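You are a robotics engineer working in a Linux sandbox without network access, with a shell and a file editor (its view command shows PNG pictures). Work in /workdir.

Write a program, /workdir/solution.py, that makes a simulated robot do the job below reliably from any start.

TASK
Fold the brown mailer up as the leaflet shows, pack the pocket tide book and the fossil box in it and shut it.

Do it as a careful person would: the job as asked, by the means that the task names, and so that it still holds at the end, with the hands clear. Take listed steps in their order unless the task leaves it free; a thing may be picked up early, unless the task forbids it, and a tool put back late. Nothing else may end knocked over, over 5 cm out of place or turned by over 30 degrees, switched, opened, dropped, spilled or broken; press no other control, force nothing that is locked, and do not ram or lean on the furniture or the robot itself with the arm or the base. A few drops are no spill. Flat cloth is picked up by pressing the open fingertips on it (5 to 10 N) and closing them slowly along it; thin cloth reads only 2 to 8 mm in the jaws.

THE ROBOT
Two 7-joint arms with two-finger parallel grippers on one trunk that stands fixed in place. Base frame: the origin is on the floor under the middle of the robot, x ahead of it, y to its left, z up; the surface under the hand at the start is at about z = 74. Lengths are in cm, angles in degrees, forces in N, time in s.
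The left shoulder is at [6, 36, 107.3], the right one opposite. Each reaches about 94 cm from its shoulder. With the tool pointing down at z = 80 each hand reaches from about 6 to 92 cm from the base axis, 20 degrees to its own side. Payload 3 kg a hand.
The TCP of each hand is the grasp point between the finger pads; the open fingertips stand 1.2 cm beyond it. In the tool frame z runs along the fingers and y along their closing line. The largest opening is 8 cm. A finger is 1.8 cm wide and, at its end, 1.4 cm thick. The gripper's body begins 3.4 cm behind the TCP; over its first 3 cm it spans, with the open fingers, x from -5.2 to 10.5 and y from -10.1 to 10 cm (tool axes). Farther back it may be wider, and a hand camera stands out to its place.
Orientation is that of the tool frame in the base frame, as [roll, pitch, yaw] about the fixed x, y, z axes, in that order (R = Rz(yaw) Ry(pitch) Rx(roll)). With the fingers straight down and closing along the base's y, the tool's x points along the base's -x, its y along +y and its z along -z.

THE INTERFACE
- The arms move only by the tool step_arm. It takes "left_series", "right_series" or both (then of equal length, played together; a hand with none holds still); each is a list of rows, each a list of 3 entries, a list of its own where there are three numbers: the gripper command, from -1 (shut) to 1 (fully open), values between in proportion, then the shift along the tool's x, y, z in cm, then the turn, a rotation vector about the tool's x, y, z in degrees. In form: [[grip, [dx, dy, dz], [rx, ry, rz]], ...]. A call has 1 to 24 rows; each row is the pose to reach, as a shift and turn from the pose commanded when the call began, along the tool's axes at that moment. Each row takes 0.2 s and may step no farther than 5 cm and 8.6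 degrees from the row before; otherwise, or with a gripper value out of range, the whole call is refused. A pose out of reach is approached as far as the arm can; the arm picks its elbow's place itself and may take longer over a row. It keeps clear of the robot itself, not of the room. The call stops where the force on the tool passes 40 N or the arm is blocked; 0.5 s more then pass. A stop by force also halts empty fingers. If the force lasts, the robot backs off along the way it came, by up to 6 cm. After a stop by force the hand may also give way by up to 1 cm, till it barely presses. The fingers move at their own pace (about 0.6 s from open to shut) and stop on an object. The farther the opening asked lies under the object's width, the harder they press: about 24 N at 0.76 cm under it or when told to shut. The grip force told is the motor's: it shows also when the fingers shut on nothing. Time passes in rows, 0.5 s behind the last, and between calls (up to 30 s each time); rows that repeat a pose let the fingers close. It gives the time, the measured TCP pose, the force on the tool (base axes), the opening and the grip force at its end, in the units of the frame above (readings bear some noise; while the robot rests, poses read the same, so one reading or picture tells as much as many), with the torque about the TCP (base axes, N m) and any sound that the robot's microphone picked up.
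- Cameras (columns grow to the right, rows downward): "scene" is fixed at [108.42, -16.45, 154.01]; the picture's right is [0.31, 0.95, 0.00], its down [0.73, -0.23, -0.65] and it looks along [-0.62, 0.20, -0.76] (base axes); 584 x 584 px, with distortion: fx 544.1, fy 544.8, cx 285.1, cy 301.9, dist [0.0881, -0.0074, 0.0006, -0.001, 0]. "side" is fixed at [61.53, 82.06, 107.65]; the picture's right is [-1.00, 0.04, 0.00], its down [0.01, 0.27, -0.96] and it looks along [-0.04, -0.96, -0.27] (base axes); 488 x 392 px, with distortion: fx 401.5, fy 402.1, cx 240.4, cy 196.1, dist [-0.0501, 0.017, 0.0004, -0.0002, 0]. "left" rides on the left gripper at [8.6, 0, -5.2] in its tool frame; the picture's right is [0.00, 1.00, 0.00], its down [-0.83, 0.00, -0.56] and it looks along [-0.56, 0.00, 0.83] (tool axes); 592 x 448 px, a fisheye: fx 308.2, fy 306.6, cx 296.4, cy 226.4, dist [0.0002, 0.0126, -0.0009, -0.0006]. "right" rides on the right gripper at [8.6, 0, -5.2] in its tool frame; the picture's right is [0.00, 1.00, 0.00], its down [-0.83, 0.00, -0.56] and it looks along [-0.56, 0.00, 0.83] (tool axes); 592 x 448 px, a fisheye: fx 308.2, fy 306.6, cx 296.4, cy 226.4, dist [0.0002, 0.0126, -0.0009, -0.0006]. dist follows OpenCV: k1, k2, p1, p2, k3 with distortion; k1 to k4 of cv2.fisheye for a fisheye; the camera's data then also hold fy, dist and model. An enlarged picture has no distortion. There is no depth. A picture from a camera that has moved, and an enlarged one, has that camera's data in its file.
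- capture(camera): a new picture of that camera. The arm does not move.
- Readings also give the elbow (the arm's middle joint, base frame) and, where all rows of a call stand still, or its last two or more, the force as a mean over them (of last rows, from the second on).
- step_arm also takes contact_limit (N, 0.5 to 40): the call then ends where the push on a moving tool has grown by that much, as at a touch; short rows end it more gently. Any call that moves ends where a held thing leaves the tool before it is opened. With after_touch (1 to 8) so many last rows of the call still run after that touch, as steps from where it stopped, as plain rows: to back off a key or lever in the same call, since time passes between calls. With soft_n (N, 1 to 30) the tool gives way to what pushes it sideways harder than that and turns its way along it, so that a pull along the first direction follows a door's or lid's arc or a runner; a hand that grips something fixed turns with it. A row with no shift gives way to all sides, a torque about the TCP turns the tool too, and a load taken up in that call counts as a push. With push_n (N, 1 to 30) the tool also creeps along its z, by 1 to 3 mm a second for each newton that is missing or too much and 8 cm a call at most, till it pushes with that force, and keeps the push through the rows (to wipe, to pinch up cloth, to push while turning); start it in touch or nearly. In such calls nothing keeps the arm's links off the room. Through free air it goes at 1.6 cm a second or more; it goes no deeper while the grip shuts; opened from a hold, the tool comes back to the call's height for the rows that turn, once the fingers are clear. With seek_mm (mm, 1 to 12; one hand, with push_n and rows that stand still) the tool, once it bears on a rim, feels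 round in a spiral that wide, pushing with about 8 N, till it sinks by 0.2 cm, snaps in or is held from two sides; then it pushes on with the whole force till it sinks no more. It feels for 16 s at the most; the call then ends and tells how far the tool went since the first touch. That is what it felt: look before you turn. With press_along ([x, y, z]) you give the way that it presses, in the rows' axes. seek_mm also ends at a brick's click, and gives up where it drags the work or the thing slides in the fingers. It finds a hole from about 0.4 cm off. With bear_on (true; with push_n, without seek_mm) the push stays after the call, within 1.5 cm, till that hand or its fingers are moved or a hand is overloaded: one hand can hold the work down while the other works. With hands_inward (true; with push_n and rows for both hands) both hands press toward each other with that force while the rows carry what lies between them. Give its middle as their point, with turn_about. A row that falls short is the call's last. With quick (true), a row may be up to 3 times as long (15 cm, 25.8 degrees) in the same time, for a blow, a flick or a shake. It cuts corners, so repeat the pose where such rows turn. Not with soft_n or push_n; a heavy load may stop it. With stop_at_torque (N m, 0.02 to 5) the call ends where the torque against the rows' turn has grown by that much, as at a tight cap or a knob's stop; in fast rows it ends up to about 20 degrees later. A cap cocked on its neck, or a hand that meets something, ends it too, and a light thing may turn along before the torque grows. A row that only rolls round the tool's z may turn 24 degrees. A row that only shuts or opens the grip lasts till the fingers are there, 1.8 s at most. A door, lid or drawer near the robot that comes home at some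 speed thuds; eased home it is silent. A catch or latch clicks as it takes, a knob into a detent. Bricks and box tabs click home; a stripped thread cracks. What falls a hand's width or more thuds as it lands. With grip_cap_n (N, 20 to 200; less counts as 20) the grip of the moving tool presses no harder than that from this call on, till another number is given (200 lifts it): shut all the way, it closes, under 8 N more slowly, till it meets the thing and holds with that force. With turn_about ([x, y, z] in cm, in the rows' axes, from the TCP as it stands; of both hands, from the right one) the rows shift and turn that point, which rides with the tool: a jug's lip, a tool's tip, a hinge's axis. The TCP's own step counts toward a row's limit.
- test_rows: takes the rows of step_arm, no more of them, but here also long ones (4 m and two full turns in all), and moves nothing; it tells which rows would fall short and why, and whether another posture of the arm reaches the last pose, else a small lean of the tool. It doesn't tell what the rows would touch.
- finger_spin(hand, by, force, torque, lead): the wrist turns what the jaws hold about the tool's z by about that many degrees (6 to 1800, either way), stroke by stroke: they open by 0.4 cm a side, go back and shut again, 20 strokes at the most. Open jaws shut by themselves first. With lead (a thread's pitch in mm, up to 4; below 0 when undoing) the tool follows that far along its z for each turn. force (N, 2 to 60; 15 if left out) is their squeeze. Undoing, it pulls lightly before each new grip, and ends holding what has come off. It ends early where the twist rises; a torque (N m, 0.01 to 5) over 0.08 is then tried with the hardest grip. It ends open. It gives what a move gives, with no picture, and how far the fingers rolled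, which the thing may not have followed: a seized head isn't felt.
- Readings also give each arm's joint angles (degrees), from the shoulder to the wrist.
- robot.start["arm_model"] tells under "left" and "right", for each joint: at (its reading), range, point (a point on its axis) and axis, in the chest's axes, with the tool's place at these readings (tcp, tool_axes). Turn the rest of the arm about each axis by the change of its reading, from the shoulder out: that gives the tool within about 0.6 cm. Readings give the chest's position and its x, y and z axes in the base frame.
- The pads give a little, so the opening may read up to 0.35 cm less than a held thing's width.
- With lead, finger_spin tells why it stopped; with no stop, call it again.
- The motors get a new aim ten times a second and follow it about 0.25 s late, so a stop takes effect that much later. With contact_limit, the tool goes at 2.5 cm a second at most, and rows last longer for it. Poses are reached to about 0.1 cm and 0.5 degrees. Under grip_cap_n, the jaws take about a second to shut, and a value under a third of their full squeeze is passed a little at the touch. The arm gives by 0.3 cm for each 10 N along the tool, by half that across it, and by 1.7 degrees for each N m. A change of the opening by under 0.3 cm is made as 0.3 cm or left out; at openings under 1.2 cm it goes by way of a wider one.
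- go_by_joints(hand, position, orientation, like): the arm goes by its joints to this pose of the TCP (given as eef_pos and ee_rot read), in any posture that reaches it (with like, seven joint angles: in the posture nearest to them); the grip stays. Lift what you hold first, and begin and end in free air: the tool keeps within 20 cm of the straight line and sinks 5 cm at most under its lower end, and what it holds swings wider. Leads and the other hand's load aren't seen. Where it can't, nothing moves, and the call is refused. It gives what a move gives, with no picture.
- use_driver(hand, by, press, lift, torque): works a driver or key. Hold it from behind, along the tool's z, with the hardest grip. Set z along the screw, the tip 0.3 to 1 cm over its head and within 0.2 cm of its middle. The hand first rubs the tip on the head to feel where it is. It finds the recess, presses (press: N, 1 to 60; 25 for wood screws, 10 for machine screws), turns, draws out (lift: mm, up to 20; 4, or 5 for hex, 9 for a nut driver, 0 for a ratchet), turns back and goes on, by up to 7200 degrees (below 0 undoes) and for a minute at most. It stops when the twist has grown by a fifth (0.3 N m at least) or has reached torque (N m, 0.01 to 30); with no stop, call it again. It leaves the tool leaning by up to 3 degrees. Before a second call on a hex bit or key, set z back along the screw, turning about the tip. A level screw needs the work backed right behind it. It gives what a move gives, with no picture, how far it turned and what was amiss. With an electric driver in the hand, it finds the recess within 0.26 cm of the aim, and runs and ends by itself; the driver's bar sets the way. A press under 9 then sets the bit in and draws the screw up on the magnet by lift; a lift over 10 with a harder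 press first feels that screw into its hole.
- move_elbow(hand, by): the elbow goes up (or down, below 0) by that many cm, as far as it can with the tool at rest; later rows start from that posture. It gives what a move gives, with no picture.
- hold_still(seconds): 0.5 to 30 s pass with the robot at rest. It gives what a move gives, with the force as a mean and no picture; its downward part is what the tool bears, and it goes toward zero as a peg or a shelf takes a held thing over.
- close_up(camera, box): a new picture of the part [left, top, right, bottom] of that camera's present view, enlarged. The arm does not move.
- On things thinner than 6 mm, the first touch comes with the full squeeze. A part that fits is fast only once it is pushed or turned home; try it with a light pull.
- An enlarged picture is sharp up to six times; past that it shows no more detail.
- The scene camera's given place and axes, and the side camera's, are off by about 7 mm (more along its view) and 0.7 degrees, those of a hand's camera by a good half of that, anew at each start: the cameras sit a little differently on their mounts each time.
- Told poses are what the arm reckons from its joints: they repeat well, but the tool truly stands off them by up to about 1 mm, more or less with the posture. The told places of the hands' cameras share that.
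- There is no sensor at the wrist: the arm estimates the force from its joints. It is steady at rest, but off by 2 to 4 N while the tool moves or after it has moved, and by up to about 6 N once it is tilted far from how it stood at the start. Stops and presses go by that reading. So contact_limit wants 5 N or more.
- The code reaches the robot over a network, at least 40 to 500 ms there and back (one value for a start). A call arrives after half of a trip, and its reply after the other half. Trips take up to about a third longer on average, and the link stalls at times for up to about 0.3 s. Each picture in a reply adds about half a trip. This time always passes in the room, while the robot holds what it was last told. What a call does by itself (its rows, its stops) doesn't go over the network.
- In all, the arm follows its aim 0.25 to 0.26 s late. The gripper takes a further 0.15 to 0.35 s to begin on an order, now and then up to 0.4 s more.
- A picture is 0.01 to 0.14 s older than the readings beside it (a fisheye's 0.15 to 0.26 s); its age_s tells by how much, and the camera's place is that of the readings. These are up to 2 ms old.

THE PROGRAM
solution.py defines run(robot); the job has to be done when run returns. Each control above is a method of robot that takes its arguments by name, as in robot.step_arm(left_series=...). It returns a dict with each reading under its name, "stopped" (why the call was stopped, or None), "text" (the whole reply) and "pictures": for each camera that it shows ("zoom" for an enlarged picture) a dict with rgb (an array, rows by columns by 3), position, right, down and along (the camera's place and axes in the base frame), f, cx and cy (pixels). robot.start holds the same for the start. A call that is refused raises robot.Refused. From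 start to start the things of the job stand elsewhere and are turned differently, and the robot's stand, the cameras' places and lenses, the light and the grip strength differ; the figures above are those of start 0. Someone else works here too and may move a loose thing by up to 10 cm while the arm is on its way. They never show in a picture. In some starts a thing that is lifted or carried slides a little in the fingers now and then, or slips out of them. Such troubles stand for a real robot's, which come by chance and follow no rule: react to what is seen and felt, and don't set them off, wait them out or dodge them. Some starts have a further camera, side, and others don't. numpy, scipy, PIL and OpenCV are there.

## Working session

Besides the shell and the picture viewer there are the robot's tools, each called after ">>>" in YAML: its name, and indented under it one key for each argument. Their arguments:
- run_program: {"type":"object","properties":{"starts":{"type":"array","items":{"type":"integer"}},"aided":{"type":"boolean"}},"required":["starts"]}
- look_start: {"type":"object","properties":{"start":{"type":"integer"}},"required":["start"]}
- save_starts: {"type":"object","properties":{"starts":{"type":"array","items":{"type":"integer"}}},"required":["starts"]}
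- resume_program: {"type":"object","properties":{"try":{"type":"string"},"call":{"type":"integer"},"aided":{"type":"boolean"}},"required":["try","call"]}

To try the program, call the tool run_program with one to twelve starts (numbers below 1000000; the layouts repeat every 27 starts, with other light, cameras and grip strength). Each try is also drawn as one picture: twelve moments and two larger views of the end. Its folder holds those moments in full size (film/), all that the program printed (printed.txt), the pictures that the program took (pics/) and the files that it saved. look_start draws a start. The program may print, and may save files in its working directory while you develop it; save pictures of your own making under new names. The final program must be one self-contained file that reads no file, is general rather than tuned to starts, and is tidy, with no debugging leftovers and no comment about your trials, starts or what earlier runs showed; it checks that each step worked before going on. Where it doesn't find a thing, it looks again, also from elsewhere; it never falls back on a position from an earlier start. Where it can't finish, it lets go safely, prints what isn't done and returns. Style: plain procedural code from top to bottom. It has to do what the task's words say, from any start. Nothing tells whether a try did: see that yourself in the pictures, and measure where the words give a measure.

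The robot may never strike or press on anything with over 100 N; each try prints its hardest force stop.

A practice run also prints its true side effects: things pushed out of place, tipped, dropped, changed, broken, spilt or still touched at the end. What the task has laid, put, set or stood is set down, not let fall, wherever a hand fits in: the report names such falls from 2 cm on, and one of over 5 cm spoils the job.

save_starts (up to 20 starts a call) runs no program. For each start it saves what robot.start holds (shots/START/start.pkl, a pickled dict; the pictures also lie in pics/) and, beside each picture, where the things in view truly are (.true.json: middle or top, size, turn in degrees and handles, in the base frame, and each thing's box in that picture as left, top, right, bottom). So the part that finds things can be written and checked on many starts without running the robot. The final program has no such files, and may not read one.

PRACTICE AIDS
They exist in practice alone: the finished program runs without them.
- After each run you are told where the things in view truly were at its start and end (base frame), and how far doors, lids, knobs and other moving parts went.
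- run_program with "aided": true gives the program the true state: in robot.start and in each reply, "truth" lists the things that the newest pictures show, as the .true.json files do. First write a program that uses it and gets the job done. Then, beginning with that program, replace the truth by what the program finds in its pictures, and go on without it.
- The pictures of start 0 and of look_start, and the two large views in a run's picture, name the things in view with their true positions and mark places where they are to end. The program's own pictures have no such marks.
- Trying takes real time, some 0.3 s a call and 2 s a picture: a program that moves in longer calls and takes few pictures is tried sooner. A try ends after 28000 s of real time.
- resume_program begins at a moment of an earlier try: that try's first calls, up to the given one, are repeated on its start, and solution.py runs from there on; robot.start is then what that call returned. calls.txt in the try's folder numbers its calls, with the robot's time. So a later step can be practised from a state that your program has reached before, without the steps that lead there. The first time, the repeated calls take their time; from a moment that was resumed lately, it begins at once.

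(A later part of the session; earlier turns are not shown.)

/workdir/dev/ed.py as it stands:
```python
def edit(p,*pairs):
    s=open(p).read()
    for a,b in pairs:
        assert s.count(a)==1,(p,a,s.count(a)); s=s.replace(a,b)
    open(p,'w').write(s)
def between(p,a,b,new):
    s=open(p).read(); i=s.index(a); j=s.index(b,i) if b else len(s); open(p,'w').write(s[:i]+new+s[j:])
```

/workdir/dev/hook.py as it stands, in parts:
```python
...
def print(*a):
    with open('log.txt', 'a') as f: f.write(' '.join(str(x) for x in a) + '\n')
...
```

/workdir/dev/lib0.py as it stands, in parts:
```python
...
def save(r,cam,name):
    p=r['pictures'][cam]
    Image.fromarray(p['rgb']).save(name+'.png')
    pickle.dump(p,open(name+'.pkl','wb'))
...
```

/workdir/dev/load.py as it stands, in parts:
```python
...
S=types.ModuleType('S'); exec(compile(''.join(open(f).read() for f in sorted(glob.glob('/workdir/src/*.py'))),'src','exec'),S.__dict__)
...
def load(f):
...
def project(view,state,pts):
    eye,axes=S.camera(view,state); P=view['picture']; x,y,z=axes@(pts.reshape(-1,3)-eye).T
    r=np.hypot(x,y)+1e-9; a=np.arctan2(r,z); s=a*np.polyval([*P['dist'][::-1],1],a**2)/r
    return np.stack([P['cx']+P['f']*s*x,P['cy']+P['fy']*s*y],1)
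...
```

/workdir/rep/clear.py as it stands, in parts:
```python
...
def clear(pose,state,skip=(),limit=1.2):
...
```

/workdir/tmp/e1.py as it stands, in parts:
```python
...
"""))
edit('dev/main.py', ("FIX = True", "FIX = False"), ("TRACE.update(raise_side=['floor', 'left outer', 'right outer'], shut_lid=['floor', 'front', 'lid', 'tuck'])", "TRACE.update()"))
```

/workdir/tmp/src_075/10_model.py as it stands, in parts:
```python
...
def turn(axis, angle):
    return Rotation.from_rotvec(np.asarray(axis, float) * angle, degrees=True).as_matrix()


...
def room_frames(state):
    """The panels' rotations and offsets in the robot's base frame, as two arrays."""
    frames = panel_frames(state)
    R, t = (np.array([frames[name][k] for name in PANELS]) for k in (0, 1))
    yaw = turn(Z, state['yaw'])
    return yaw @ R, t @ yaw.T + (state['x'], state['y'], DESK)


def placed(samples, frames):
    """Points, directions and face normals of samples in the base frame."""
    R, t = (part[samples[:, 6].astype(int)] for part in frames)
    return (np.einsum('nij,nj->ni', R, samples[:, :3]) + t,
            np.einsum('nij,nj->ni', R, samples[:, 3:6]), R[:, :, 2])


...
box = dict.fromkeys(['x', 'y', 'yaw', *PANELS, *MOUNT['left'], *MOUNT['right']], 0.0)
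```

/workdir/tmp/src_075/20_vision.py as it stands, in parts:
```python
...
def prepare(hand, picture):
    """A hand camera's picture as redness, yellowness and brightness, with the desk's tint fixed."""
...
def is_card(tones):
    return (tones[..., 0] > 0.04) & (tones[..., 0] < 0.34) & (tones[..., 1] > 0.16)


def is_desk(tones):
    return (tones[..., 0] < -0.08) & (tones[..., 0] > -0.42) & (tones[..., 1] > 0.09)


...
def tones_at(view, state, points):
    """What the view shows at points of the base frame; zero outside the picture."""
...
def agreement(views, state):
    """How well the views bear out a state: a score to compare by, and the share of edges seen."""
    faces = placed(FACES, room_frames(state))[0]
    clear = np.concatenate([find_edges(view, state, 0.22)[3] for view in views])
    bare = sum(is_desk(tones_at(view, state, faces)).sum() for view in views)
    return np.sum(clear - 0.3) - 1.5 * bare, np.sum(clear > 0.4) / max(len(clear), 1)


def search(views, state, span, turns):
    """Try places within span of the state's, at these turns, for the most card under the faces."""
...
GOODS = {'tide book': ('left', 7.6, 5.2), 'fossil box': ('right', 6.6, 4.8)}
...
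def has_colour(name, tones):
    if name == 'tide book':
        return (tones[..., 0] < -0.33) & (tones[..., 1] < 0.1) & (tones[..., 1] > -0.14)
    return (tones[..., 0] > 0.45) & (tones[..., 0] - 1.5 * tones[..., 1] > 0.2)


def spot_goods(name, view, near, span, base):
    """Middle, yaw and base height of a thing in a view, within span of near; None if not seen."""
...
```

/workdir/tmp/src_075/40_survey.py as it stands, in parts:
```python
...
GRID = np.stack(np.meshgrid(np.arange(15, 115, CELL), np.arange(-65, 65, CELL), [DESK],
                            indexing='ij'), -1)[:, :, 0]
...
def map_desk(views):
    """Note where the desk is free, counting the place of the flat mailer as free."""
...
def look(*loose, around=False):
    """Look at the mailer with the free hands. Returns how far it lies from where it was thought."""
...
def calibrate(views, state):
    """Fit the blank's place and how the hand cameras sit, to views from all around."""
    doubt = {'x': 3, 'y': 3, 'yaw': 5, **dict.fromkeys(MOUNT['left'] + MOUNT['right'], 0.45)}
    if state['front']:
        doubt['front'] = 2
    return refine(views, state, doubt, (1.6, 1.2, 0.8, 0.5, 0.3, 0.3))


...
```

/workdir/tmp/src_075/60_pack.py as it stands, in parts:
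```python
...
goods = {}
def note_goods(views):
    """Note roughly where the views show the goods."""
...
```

```bash
cd /workdir && cp -r src tmp/src_075; ls runs/002*/ runs/002*/pics runs/001*/pics 2>/dev/null | head -40; ls tmp/*.png | head -60 | tr '\n' ' '; ls runs | head -3
```

```text
runs/002_start4/:
calls.txt
film
film.png
leaf0.png
leaf1.png
leaf2.png
leaf3.png
leaf4.png
pics
printed.txt
solution.py

runs/002_start4/pics:
000_left.json
000_left.png
000_right.json
000_right.png
000_scene.json
000_scene.png
000_side.json
000_side.png
001_zoom.json
001_zoom.png
002_zoom.json
002_zoom.png
003_zoom.json
003_zoom.png
004_zoom.json
004_zoom.png
005_zoom.json
005_zoom.png
tmp/a.png tmp/m.png tmp/vv.png 002_start4
003_start0
004_start0
```

View /workdir/runs/075_start12/film.png

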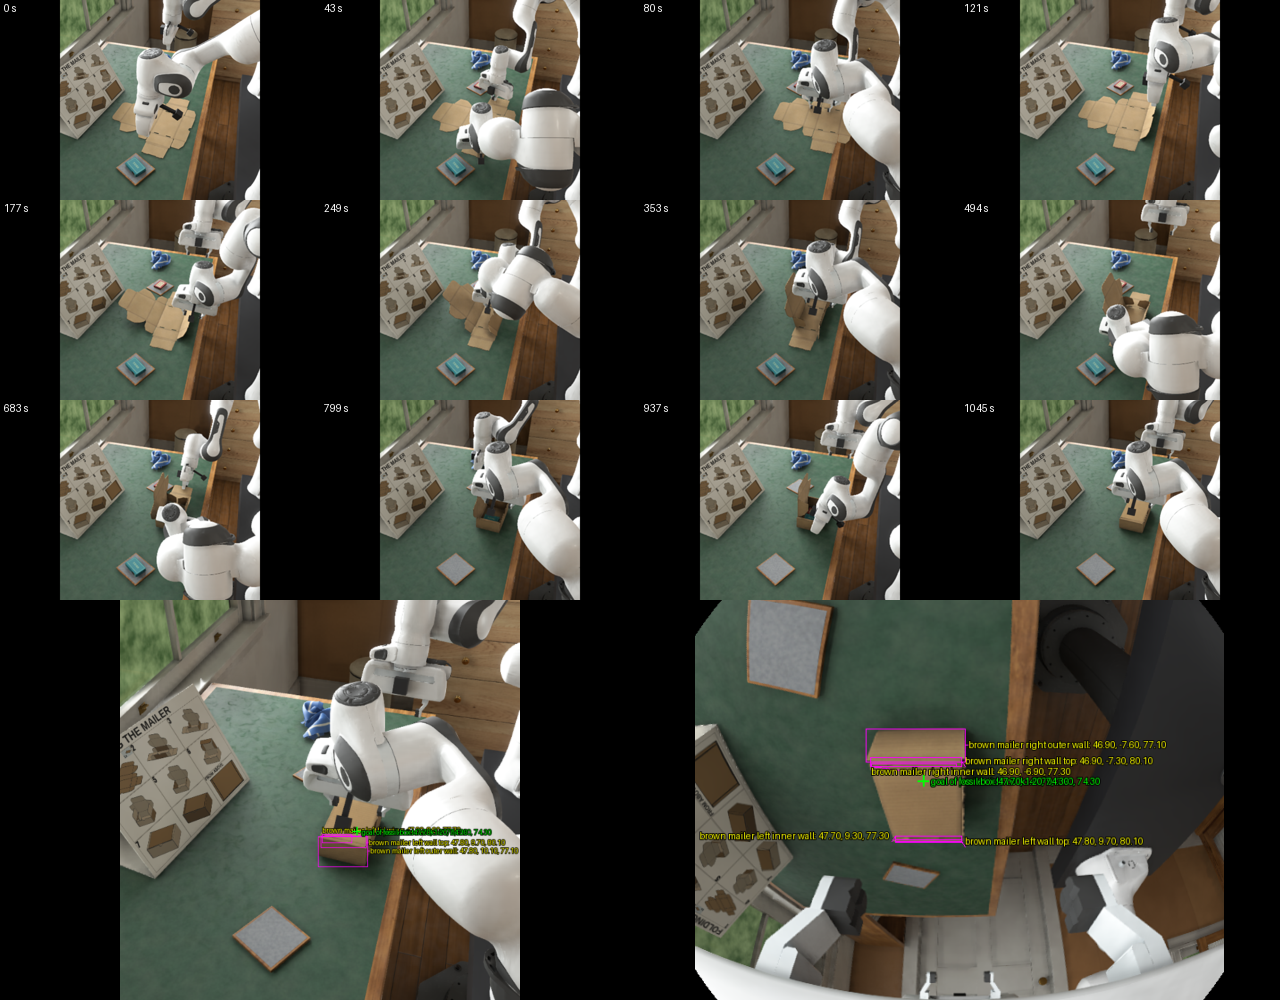

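```bash
cd /workdir && python3 -c "
from PIL import Image
ims=[Image.open(f'runs/002_start4/leaf{i}.png').convert('RGB') for i in range(5)]
print([i.size for i in ims])
W=Image.new('RGB',(1200,1000))
for k,i in enumerate(ims[1:]): W.paste(i.resize((600,500)),(600*(k%2),500*(k//2)))
W.save('tmp/a.png')"
```

```text
[(584, 584), (584, 584), (584, 584), (584, 584), (584, 584)]
```

View /workdir/tmp/a.png

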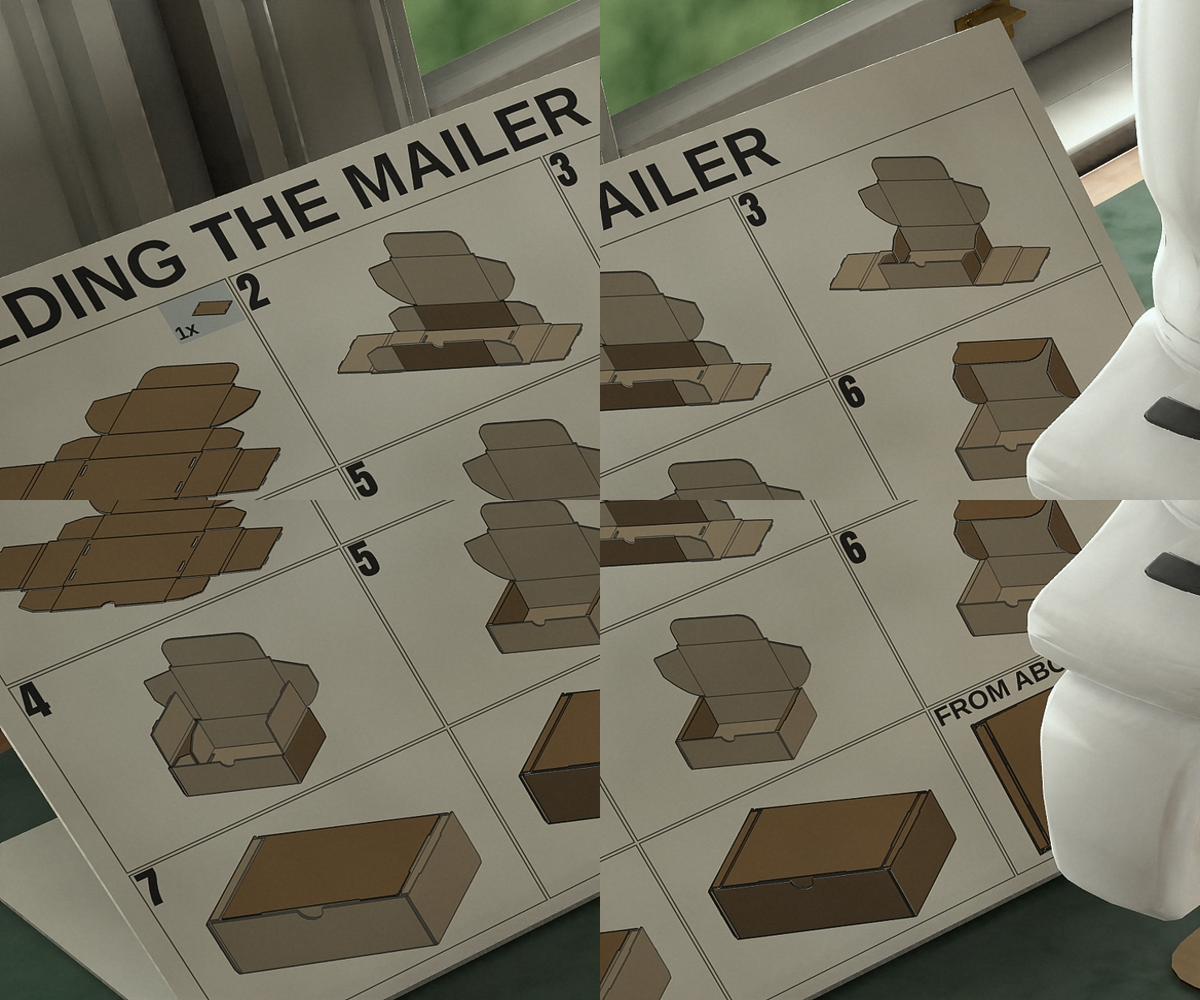

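>>> save_starts:
  starts: [27,28,29,30,31,32,33,34,36,37,38,39,40,54,55,56,57,58,59,60]

```text
shots/27: start.pkl, pics/000_scene.true.json, pics/000_right.true.json, pics/000_left.true.json, pics/000_side.true.json
shots/28: start.pkl, pics/000_scene.true.json, pics/000_right.true.json, pics/000_left.true.json, pics/000_side.true.json
shots/29: start.pkl, pics/000_scene.true.json, pics/000_right.true.json, pics/000_left.true.json, pics/000_side.true.json
shots/30: start.pkl, pics/000_scene.true.json, pics/000_right.true.json, pics/000_left.true.json, pics/000_side.true.json
shots/31: start.pkl, pics/000_scene.true.json, pics/000_right.true.json, pics/000_left.true.json, pics/000_side.true.json
shots/32: start.pkl, pics/000_scene.true.json, pics/000_right.true.json, pics/000_left.true.json, pics/000_side.true.json
shots/33: start.pkl, pics/000_scene.true.json, pics/000_right.true.json, pics/000_left.true.json, pics/000_side.true.json
shots/34: start.pkl, pics/000_scene.true.json, pics/000_right.true.json, pics/000_left.true.json, pics/000_side.true.json
shots/36: start.pkl, pics/000_scene.true.json, pics/000_right.true.json, pics/000_left.true.json, pics/000_side.true.json
shots/37: start.pkl, pics/000_scene.true.json, pics/000_right.true.json, pics/000_left.true.json, pics/000_side.true.json
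shots/38: start.pkl, pics/000_scene.true.json, pics/000_right.true.json, pics/000_left.true.json, pics/000_side.true.json
shots/39: start.pkl, pics/000_scene.true.json, pics/000_right.true.json, pics/000_left.true.json, pics/000_side.true.json
shots/40: start.pkl, pics/000_scene.true.json, pics/000_right.true.json, pics/000_left.true.json, pics/000_side.true.json
shots/54: start.pkl, pics/000_scene.true.json, pics/000_right.true.json, pics/000_left.true.json, pics/000_side.true.json
shots/55: start.pkl, pics/000_scene.true.json, pics/000_right.true.json, pics/000_left.true.json, pics/000_side.true.json
shots/56: start.pkl, pics/000_scene.true.json, pics/000_right.true.json, pics/000_left.true.json, pics/000_side.true.json
shots/57: start.pkl, pics/000_scene.true.json, pics/000_right.true.json, pics/000_left.true.json, pics/000_side.true.json
shots/58: start.pkl, pics/000_scene.true.json, pics/000_right.true.json, pics/000_left.true.json, pics/000_side.true.json
shots/59: start.pkl, pics/000_scene.true.json, pics/000_right.true.json, pics/000_left.true.json, pics/000_side.true.json
shots/60: start.pkl, pics/000_scene.true.json, pics/000_right.true.json, pics/000_left.true.json, pics/000_side.true.json
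```

>>> save_starts:
  starts: [61,62,63,64,65,66,67,81,82,83,84,85,86,87,88,89,90,91,92,93]

```text
shots/61: start.pkl, pics/000_scene.true.json, pics/000_right.true.json, pics/000_left.true.json, pics/000_side.true.json
shots/62: start.pkl, pics/000_scene.true.json, pics/000_right.true.json, pics/000_left.true.json, pics/000_side.true.json
shots/63: start.pkl, pics/000_scene.true.json, pics/000_right.true.json, pics/000_left.true.json, pics/000_side.true.json
shots/64: start.pkl, pics/000_scene.true.json, pics/000_right.true.json, pics/000_left.true.json, pics/000_side.true.json
shots/65: start.pkl, pics/000_scene.true.json, pics/000_right.true.json, pics/000_left.true.json, pics/000_side.true.json
shots/66: start.pkl, pics/000_scene.true.json, pics/000_right.true.json, pics/000_left.true.json, pics/000_side.true.json
shots/67: start.pkl, pics/000_scene.true.json, pics/000_right.true.json, pics/000_left.true.json, pics/000_side.true.json
shots/81: start.pkl, pics/000_scene.true.json, pics/000_right.true.json, pics/000_left.true.json, pics/000_side.true.json
shots/82: start.pkl, pics/000_scene.true.json, pics/000_right.true.json, pics/000_left.true.json, pics/000_side.true.json
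shots/83: start.pkl, pics/000_scene.true.json, pics/000_right.true.json, pics/000_left.true.json, pics/000_side.true.json
shots/84: start.pkl, pics/000_scene.true.json, pics/000_right.true.json, pics/000_left.true.json, pics/000_side.true.json
shots/85: start.pkl, pics/000_scene.true.json, pics/000_right.true.json, pics/000_left.true.json, pics/000_side.true.json
shots/86: start.pkl, pics/000_scene.true.json, pics/000_right.true.json, pics/000_left.true.json, pics/000_side.true.json
shots/87: start.pkl, pics/000_scene.true.json, pics/000_right.true.json, pics/000_left.true.json, pics/000_side.true.json
shots/88: start.pkl, pics/000_scene.true.json, pics/000_right.true.json, pics/000_left.true.json, pics/000_side.true.json
shots/89: start.pkl, pics/000_scene.true.json, pics/000_right.true.json, pics/000_left.true.json, pics/000_side.true.json
shots/90: start.pkl, pics/000_scene.true.json, pics/000_right.true.json, pics/000_left.true.json, pics/000_side.true.json
shots/91: start.pkl, pics/000_scene.true.json, pics/000_right.true.json, pics/000_left.true.json, pics/000_side.true.json
shots/92: start.pkl, pics/000_scene.true.json, pics/000_right.true.json, pics/000_left.true.json, pics/000_side.true.json
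shots/93: start.pkl, pics/000_scene.true.json, pics/000_right.true.json, pics/000_left.true.json, pics/000_side.true.json
```

```bash
cd /workdir && cat > dev/col.py <<'E'
"""colour classes and detection in the start pictures of many starts"""
import sys,json; sys.path.insert(0,'dev')
from load import *
def one(s):
    st=pickle.load(open(f'shots/{s}/start.pkl','rb')); T={}
    for f in glob.glob(f'shots/{s}/pics/*.true.json'):
        d=json.load(open(f)); T.update({t['name']:t for t in (d if isinstance(d,list) else d.get('things',d))})
    m=T['brown mailer']; true={**S.box,'x':m['centre'][0],'y':m['centre'][1],'yaw':m['yaw']}
    V=[S.prepare(h,st['pictures'][h]) for h in S.HANDS]; o={'s':s}
    f=S.calibrate(V,S.search(V,{**S.box,'x':60,'y':0},27,range(-270,90,8))); o['err']=np.hypot(f['x']-true['x'],f['y']-true['y']); o['q']=S.agreement(V,f)[1]
    P=S.placed(S.FACES,S.room_frames(true))[0]; o['card']=[];o['goods']=[]; o['green']=[]
    for v in V:
        t=S.tones_at(v,true,P); t=t[(t[:,2]>3)&(t[:,1]>0.1)&(t[:,0]>-0.03)]
        if len(t)>20: o['card'].append(np.r_[np.percentile(t[:,0],[10,90]),np.percentile(t[:,1],10),np.median(t[:,2])])
        raw=np.log(np.asarray(v['picture']['rgb'],float)+8); g=((raw[...,0]-raw[...,1]<-0.1)&(raw[...,1]-raw[...,2]>0.08)); o['green'].append(np.r_[g.mean(),np.median((raw[...,0]-raw[...,1])[g]),np.median((raw[...,1]-raw[...,2])[g])])
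        for n,k in(('tide book','pocket tide book'),('fossil box','fossil box')):
            c=T[k]['centre']; Q=np.array([(a,b,0) for a in np.linspace(-2.8,2.8,15) for b in np.linspace(-2,2,11)])@S.turn(S.Z,T[k]['yaw']).T+(c[0],c[1],76.5)
            px=project(v,true,Q)
            if S.GOODS[n][0]==v['hand'] and (px>25).all() and (px[:,0]<570).all() and (px[:,1]<300).all():
                t=S.tones_at(v,true,Q); g=S.spot_goods(n,v,c,7,.8); o['goods'].append((n,S.has_colour(n,t).mean(),np.median(t,0),None if g is None else (np.hypot(g[0]-c[0],g[1]-c[1]),(g[2]-T[k]['yaw']+90)%180-90,g[3])))
    return o
if __name__=='__main__':
    from multiprocessing import Pool
    with Pool(2) as p: R=p.map(one,sorted(int(d[6:]) for d in glob.glob('shots/*')))
    pickle.dump(R,open('tmp/col.pkl','wb'))
    print(len(R),'starts; found',sum(r['err']<1.5 for r in R),'; odd',[(r['s'],round(r['err'],1),round(r['q'],2)) for r in R if r['err']>1.5 or r['q']<.78])
    for k in('card','green'): A=np.array([a for r in R for a in r[k]]); print(k,len(A),'min',A.min(0),'max',A.max(0))
    for n in S.GOODS:
        G=[(r['s'],*g[1:]) for r in R for g in r['goods'] if g[0]==n]; A=np.array([[g[1],*g[2]] for g in G]); print(n,len(G),'share/tones min',A.min(0),'max',A.max(0),'odd',[(g[0],round(g[1],2),g[3] and np.round(g[3],1)) for g in G if g[3] is None or g[3][0]>1 or abs(g[3][1])>4 or g[3][2]==0])
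E
time python3 dev/col.py
```

```text
54 starts; found 54 ; odd [(8, np.float64(0.3), np.float64(0.76)), (10, np.float64(0.0), np.float64(0.67)), (54, np.float64(0.1), np.float64(0.76)), (56, np.float64(0.5), np.float64(0.76)), (58, np.float64(0.5), np.float64(0.77)), (67, np.float64(0.3), np.float64(0.77)), (81, np.float64(0.5), np.float64(0.74)), (85, np.float64(0.2), np.float64(0.63)), (86, np.float64(0.5), np.float64(0.58)), (88, np.float64(0.4), np.float64(0.62))]
card 108 min [-0.    0.1   0.24  4.64] max [0.18 0.21 0.32 5.42]
green 108 min [ 0.07 -0.36  0.12] max [ 0.51 -0.12  0.29]
tide book 46 share/tones min [ 0.75 -0.76 -0.04  4.49] max [ 1.   -0.39  0.01  5.09] odd [(30, np.float64(0.81), array([1.3, 0.5, 0.8])), (33, np.float64(0.75), array([1. , 0.6, 0.8])), (57, np.float64(0.75), array([ 1.2, -0.2,  0.8])), (87, np.float64(0.78), array([1.3, 0.6, 0.8]))]
fossil box 49 share/tones min [0.   0.07 0.08 4.74] max [0.45 0.26 0.2  5.4 ] odd [(1, np.float64(0.15), array([1.2, 0.4, 0.8])), (27, np.float64(0.28), array([1.1, 0.7, 0.8])), (29, np.float64(0.04), array([1.1, 0.1, 0.8])), (32, np.float64(0.12), None), (36, np.float64(0.03), array([1.1, 0.7, 0.8])), (63, np.float64(0.08), array([1.4, 1.1, 0.8])), (84, np.float64(0.08), array([ 1.1, -0. ,  0.8])), (86, np.float64(0.04), array([  3. , -38.9,   0.8])), (89, np.float64(0.0), array([ 2.8, 33.6,  0.8]))]
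real	1m36.725s
user	3m2.762s
sys	0m2.661s
```

```bash
cd /workdir && cat > tmp/q.py <<'E'
import sys,json; sys.path.insert(0,'dev')
from load import *
rows=[]
for s in (32,86,89,88,85,10):
    st=pickle.load(open(f'shots/{s}/start.pkl','rb')); row=[]
    for h in S.HANDS:
        v=S.prepare(h,st['pictures'][h]); im=np.asarray(v['picture']['rgb'])[...,::-1]; t=v['tones']
        m=np.zeros_like(im); m[S.is_card(t)]=(60,140,190); m[S.is_desk(t)]=(0,110,0); m[S.has_colour('fossil box',t)]=(0,0,255); m[S.has_colour('tide book',t)]=(255,200,0)
        row+=[cv2.resize(x[:340,40:560],(364,238),interpolation=cv2.INTER_AREA) for x in(im,m)]
    rows.append(np.hstack(row))
cv2.imwrite('tmp/a.png',np.vstack(rows))
E
python3 tmp/q.py
```

```text
(no output)
```

View /workdir/tmp/a.png

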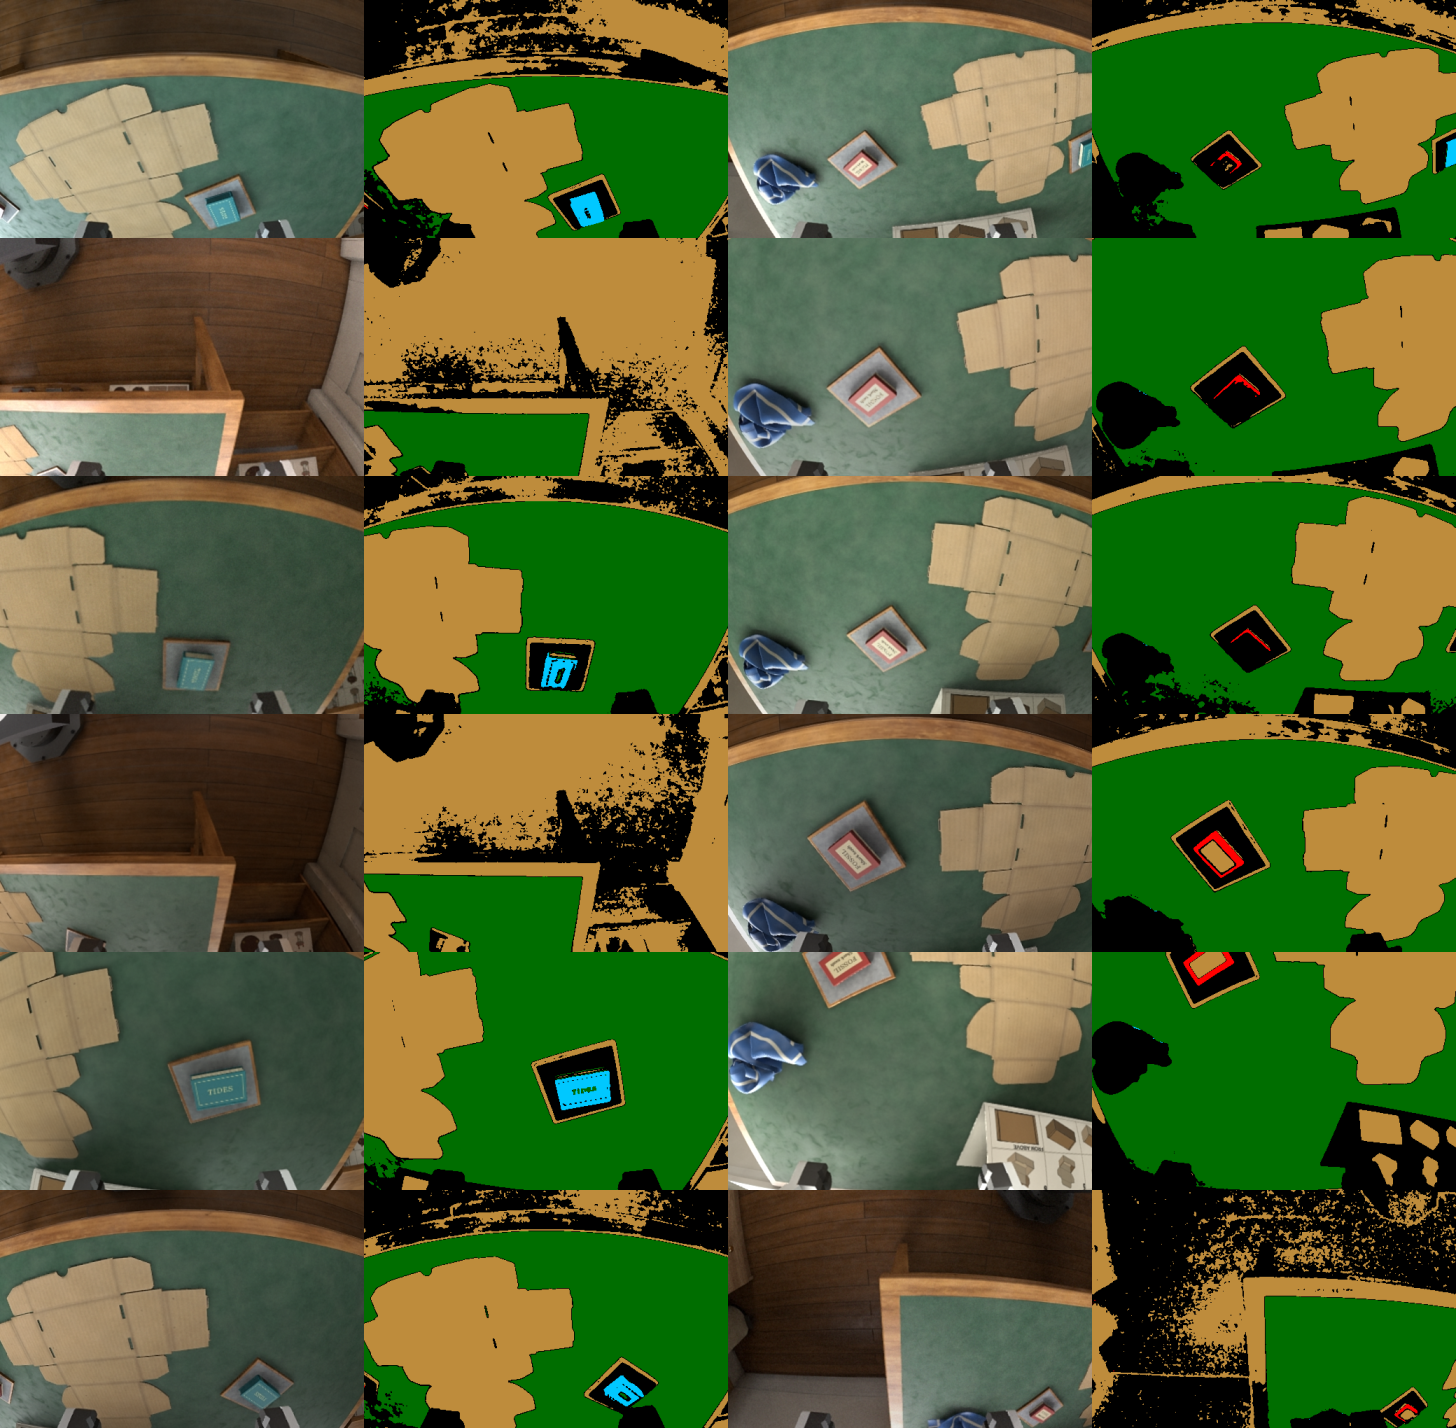

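```bash
cd /workdir && cat > dev/col2.py <<'E'
import sys,json; sys.path.insert(0,'dev')
from load import *
def cases():
    for s in sorted(int(d[6:]) for d in glob.glob('shots/*')):
        st=pickle.load(open(f'shots/{s}/start.pkl','rb')); T={}
        for f in glob.glob(f'shots/{s}/pics/*.true.json'):
            d=json.load(open(f)); T.update({t['name']:t for t in (d if isinstance(d,list) else d.get('things',d))})
        for h in S.HANDS: yield f's{s}{h[0]}',S.prepare(h,st['pictures'][h]),T,dict(S.box)
    for f in sorted(glob.glob('runs/06[5-9]*/v*goods.pkl')+glob.glob('runs/07*/v*goods.pkl')):
        d=load(f)
        for v in d['views'][-2:]: yield 'h'+f[5:].split('/')[0].replace('_start','.')+v['hand'][0],v,d['truth'],d['box']
KEY={'tide book':'pocket tide book','fossil box':'fossil box'}
def usable():
    for tag,v,T,st in cases():
        for n,k in KEY.items():
            if S.GOODS[n][0]!=v['hand'] or k not in T: continue
            c=T[k]['centre']; px=project(v,st,np.array([(c[0]+a,c[1]+b,76.5) for a in(-4,4) for b in(-4,4)]))
            if (px>25).all() and (px[:,0]<570).all() and (px[:,1]<(345 if tag[0]=='h' else 310)).all(): yield tag,v,n,T[k],st
if __name__=='__main__':
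    out={}
    for tag,v,n,t,st in usable():
        _,L,W=S.GOODS[n]; c=t['centre']; M=S.turn(S.Z,t['yaw']); top=c[2]+.85
        g=np.array([(a,b,0) for a in np.arange(-L/2,L/2,.15) for b in np.arange(-W/2,W/2,.15)]); tones=S.tones_at(v,st,g@M.T+(c[0],c[1],top))
        sc=tones[:,0]-tones[:,1] if n=='fossil box' else -tones[:,0]; sel=tones[(sc>np.percentile(sc,62))&(sc<np.percentile(sc,78))].mean(0)
        out.setdefault((n,tag[0]),[]).append((tag,*sel[:2]))
    for k,r in out.items():
        r.sort(key=lambda x:abs(x[1])); print(k,len(r),' '.join(f'{a}:{b:.2f}/{c:.2f}' for a,b,c in r[:7]+r[-2:]))
E
python3 dev/col2.py
cat > tmp/q.py <<'E'
import sys; sys.path.insert(0,'dev')
from col2 import *
H=np.zeros((30,16))
for tag,v,T,st in cases():
    if 'fossil box' not in T: continue
    G=S.GRID[50:140,20:240]; c=T['fossil box']['centre']; far=np.hypot(G[...,0]-c[0],G[...,1]-c[1])>7.5
    t=S.tones_at(v,st,np.ascontiguousarray(G)+2.4*S.Z)[far]; t=t[t[:,2]>3.6]
    H+=np.histogram2d(t[:,0],t[:,1],[np.arange(-.8,.71,.05),np.arange(-.3,.51,.05)])[0]
print('      '+' '.join('%5.2f'%y for y in np.arange(-.3,.35,.05)))
for i,r in enumerate(np.arange(-.8,.7,.05)):
    if r>0.08 or -.56<r<-.18: print('%5.2f '%r+' '.join('%5d'%min(x,99999) for x in H[i,:13]))
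E
python3 tmp/q.py
```

```text
('tide book', 's') 48 s89l:-0.37/0.01 s8l:-0.41/0.00 s6l:-0.44/0.00 s54l:-0.44/-0.00 s33l:-0.48/-0.01 s7l:-0.48/-0.01 s92l:-0.50/-0.01 s55l:-0.74/-0.03 s67l:-0.77/-0.05
('fossil box', 's') 51 s59r:0.29/0.05 s37r:0.31/0.06 s84r:0.31/0.06 s29r:0.33/0.05 s36r:0.33/0.06 s1r:0.34/0.07 s89r:0.34/0.04 s81r:0.69/0.10 s54r:0.71/0.08
('tide book', 'h') 34 h073.8l:-0.53/-0.02 h073.8l:-0.55/-0.02 h075.35l:-0.58/-0.01 h075.10l:-0.61/-0.02 h072.3l:-0.62/-0.02 h075.35l:-0.62/-0.01 h073.13l:-0.63/-0.04 h073.6l:-0.81/-0.03 h075.10l:-0.85/-0.04
('fossil box', 'h') 36 h073.8r:0.44/0.04 h075.10r:0.47/0.03 h073.6r:0.49/0.04 h066.3r:0.52/0.04 h073.5r:0.53/0.05 h075.12r:0.53/0.04 h072.3r:0.53/0.05 h075.12r:0.83/0.08 h072.4r:0.89/0.08
      -0.30 -0.25 -0.20 -0.15 -0.10 -0.05 -0.00  0.05  0.10  0.15  0.20  0.25  0.30
-0.55     0     0     0     0     0   736  1022   119    35     5     0     0     0
-0.50     0     0     0     0     1   441  1159   214    52     7     0     0     0
-0.45     0     0     0     0     0   337   835   338    76     9     0     0     0
-0.40    14    14     5     4     2   269   554   505    97    23     2     5     1
-0.35   308    78    34    22    15   197   309   478   130    65  1902   456    20
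-0.30  1944   286   136    70    45   185   213   327   186  6033 99999  5172   109
-0.25  3161   891   268   147   120   274   314   297   742 99999 99999  9566   600
-0.20  1257  2193   824   299   277   431   536   574 50605 99999 44553  6924  1035
 0.10     0     0     0     0     0     0    37   942  2895  4142  7197 18117  4056
 0.15     0     0     0     0     0     0     0    29   541  1570  9888 99999 81833
 0.20     0     0     0     0     0     0     0     0    24   306  1150 14584 16799
 0.25     0     0     0     0     0     0     0     0     0    20   188  1276  2328
 0.30     0     0     0     0     0     0     0     0     0     0    12   305  1663
 0.35     0     0     0     0     0     0     0     0     0     0     0     0    71
 0.40     0     0     0     0     0     0     0     0     0     0     0     0     0
 0.45     0     0     0     0     0     0     0     0     0     0     0     0     0
 0.50     0     0     0     0     0     0     0     0     0     0     0     0     0
 0.55     0     0     0     0     0     0     0     0     0     0     0     0     0
 0.60     0     0     0     0     0     0     0     0     0     0     0     0     0
 0.65     0     0     0     0     0     0     0     0     0     0     0     0     0
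```

```bash
cd /workdir && cat > dev/col3.py <<'E'
import sys; sys.path.insert(0,'dev')
from col2 import *
old=S.has_colour
def new(name,t):
    red,yellow=t[...,0],t[...,1]
    if name=='tide book': return red+0.8*np.abs(yellow)<-0.27
    return (red>0.24)&(red-1.5*yellow>0.12)
C=list(usable())
for lab,f in(('old',old),('new',new)):
    S.has_colour=f; out={}
    for tag,v,n,t,st in C:
        S.box.update(st); c=t['centre']; base=round(c[2]-74.85,1); g=S.spot_goods(n,v,c,16,base); g=g and S.spot_goods(n,v,g,7,g[3])
        out.setdefault((n,tag[0]),[]).append((tag,9,99,0) if not g else (tag,np.hypot(g[0]-c[0],g[1]-c[1]),abs((g[2]-t['yaw']+90)%180-90),abs(g[3]-base)))
    for k,r in out.items():
        A=np.array([x[1:] for x in r]); print(lab,k,'median',np.median(A,0)[:2],'odd',[(x[0],round(x[1],1),round(x[2])) for x in r if x[1]>(1.5 if k[1]=='s' else .5) or x[2]>3.5 or x[3]>.3])
    area={}
    for d in sorted(glob.glob('runs/07[235]*')):
        for f_ in sorted(glob.glob(d+'/v0[34]*look.pkl'))[3:15:2]:
            D=load(f_); S.box.update(D['box']); step=.2
            ins=np.stack(np.meshgrid(np.arange(-7,7,step),np.arange(-4.6,4.6,step),[2.0]),-1)[:,:,0]@S.turn(S.Z,S.box['yaw']).T+(S.box['x'],S.box['y'],74)
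            if len({v['hand'] for v in D['views']})<2: continue
            for n,k in KEY.items():
                c=D['truth'][k]['centre']; inside=np.hypot(c[0]-S.box['x'],c[1]-S.box['y'])<6
                area.setdefault((n,bool(inside)),[]).append(max(f(n,S.tones_at(v,S.box,ins)).sum()*.04 for v in D['views']))
    print(lab,{k:(len(a),round(min(a),1),round(max(a),1)) for k,a in area.items()})
    err=[]
    for f_ in sorted(glob.glob('runs/07[235]*/v000_cal.pkl')):
        D=load(f_); S.box.update(D['box']); S.goods.clear(); S.map_desk(D['views']); S.note_goods(D['views'])
        err.append([np.hypot(*np.subtract(S.goods[n][:2],D['truth'][k]['centre'][:2])) if n in S.goods else 99 for n,k in KEY.items()])
    print(lab,'rough',np.max(err,0))
E
python3 dev/col3.py | sed 's/np.float64//g'
```

```text
old ('tide book', 's') median [0.52 0.42] odd [('s89l', (1.4), 4)]
old ('fossil box', 's') median [0.57 0.4 ] odd [('s32r', 9, 99), ('s37r', 9, 99), ('s59r', (3.4), 40), ('s86r', (3.0), 39), ('s89r', (2.8), 34)]
old ('tide book', 'h') median [0.21 0.43] odd []
old ('fossil box', 'h') median [0.24 0.26] odd [('h066.3r', (0.5), 1), ('h072.4r', (0.5), 0)]
old {('tide book', True): (20, (12.0), (35.9)), ('fossil box', False): (14, (0.0), (0.0)), ('fossil box', True): (12, (13.6), (18.3)), ('tide book', False): (6, (0.0), (0.0))}
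old rough [1.5  2.94]
new ('tide book', 's') median [0.49 0.43] odd []
new ('fossil box', 's') median [0.44 0.31] odd []
new ('tide book', 'h') median [0.18 0.45] odd []
new ('fossil box', 'h') median [0.11 0.26] odd []
new {('tide book', True): (20, (25.9), (38.8)), ('fossil box', False): (14, (0.0), (2.8)), ('fossil box', True): (12, (16.6), (21.2)), ('tide book', False): (6, (0.0), (0.0))}
new rough [1.5  2.94]
```

```bash
cd /workdir && cat > tmp/e.py <<'E'
import sys; sys.path.insert(0,'dev')
from ed import *
between('src/20_vision.py','def has_colour','def spot_goods','''def has_colour(name, tones):
    """The book is teal and the fossil box red; both look paler against the light."""
    red, yellow = tones[..., 0], tones[..., 1]
    if name == 'tide book':
        return red + 0.8 * np.abs(yellow) < -0.27
    return (red > 0.24) & (red - 1.5 * yellow > 0.12)


''')
E
python3 tmp/e.py; cat > tmp/q.py <<'E'
import sys; sys.path.insert(0,'dev')
from col2 import *
from multiprocessing import Pool
def one(d):
    o=[]
    for f_ in sorted(glob.glob(d+'/v0[34]*look.pkl'))[2:16]:
        D=load(f_); S.box.update(D['box']); step=.2
        if len({v['hand'] for v in D['views']})<2 or S.box['right outer']<85: continue
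        ins=np.stack(np.meshgrid(np.arange(-7,7,step),np.arange(-4.6,4.6,step),[2.0]),-1)[:,:,0]@S.turn(S.Z,S.box['yaw']).T+(S.box['x'],S.box['y'],74)
        for n,k in KEY.items():
            c=D['truth'][k]['centre']; inside=np.hypot(c[0]-S.box['x'],c[1]-S.box['y'])<6
            t=max((S.tones_at(v,S.box,ins) for v in D['views']),key=lambda t:S.has_colour(n,t).sum()); m=S.has_colour(n,t)
            o.append((n,bool(inside),m.sum()*.04,f_[5:-9],np.percentile(t[m],[10,50,90],axis=0).T if m.any() else None))
    return o
with Pool(2) as p: R=sum(p.map(one,sorted(glob.glob('runs/07[235]*'))),[])
for n in KEY:
    for ins in(False,True):
        r=sorted([x for x in R if x[:2]==(n,ins)],key=lambda x:x[2]*(1 if ins else -1)); print(n,ins,len(r),[round(x[2],1) for x in r[:6]],r[0][3],str(r[0][4]).replace('\n',''))
E
python3 tmp/q.py | sed 's/np.float64//g'
```

```text
tide book False 14 [(0.0), (0.0), (0.0), (0.0), (0.0), (0.0)] 072_start1/v036 None
tide book True 40 [(25.9), (27.0), (28.6), (30.6), (31.3), (31.4)] 075_start11/v043 [[-0.62 -0.49 -0.36] [ 0.01  0.05  0.09] [ 3.91  4.15  4.24]]
fossil box False 27 [(2.8), (2.1), (1.7), (1.2), (0.9), (0.8)] 073_start13/v038 [[0.25 0.29 0.32] [0.05 0.08 0.11] [2.32 2.39 2.46]]
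fossil box True 27 [(14.1), (16.2), (16.3), (16.4), (16.4), (16.6)] 073_start5/v045 [[0.47 0.57 0.68] [0.13 0.19 0.27] [3.44 3.64 3.9 ]]
```

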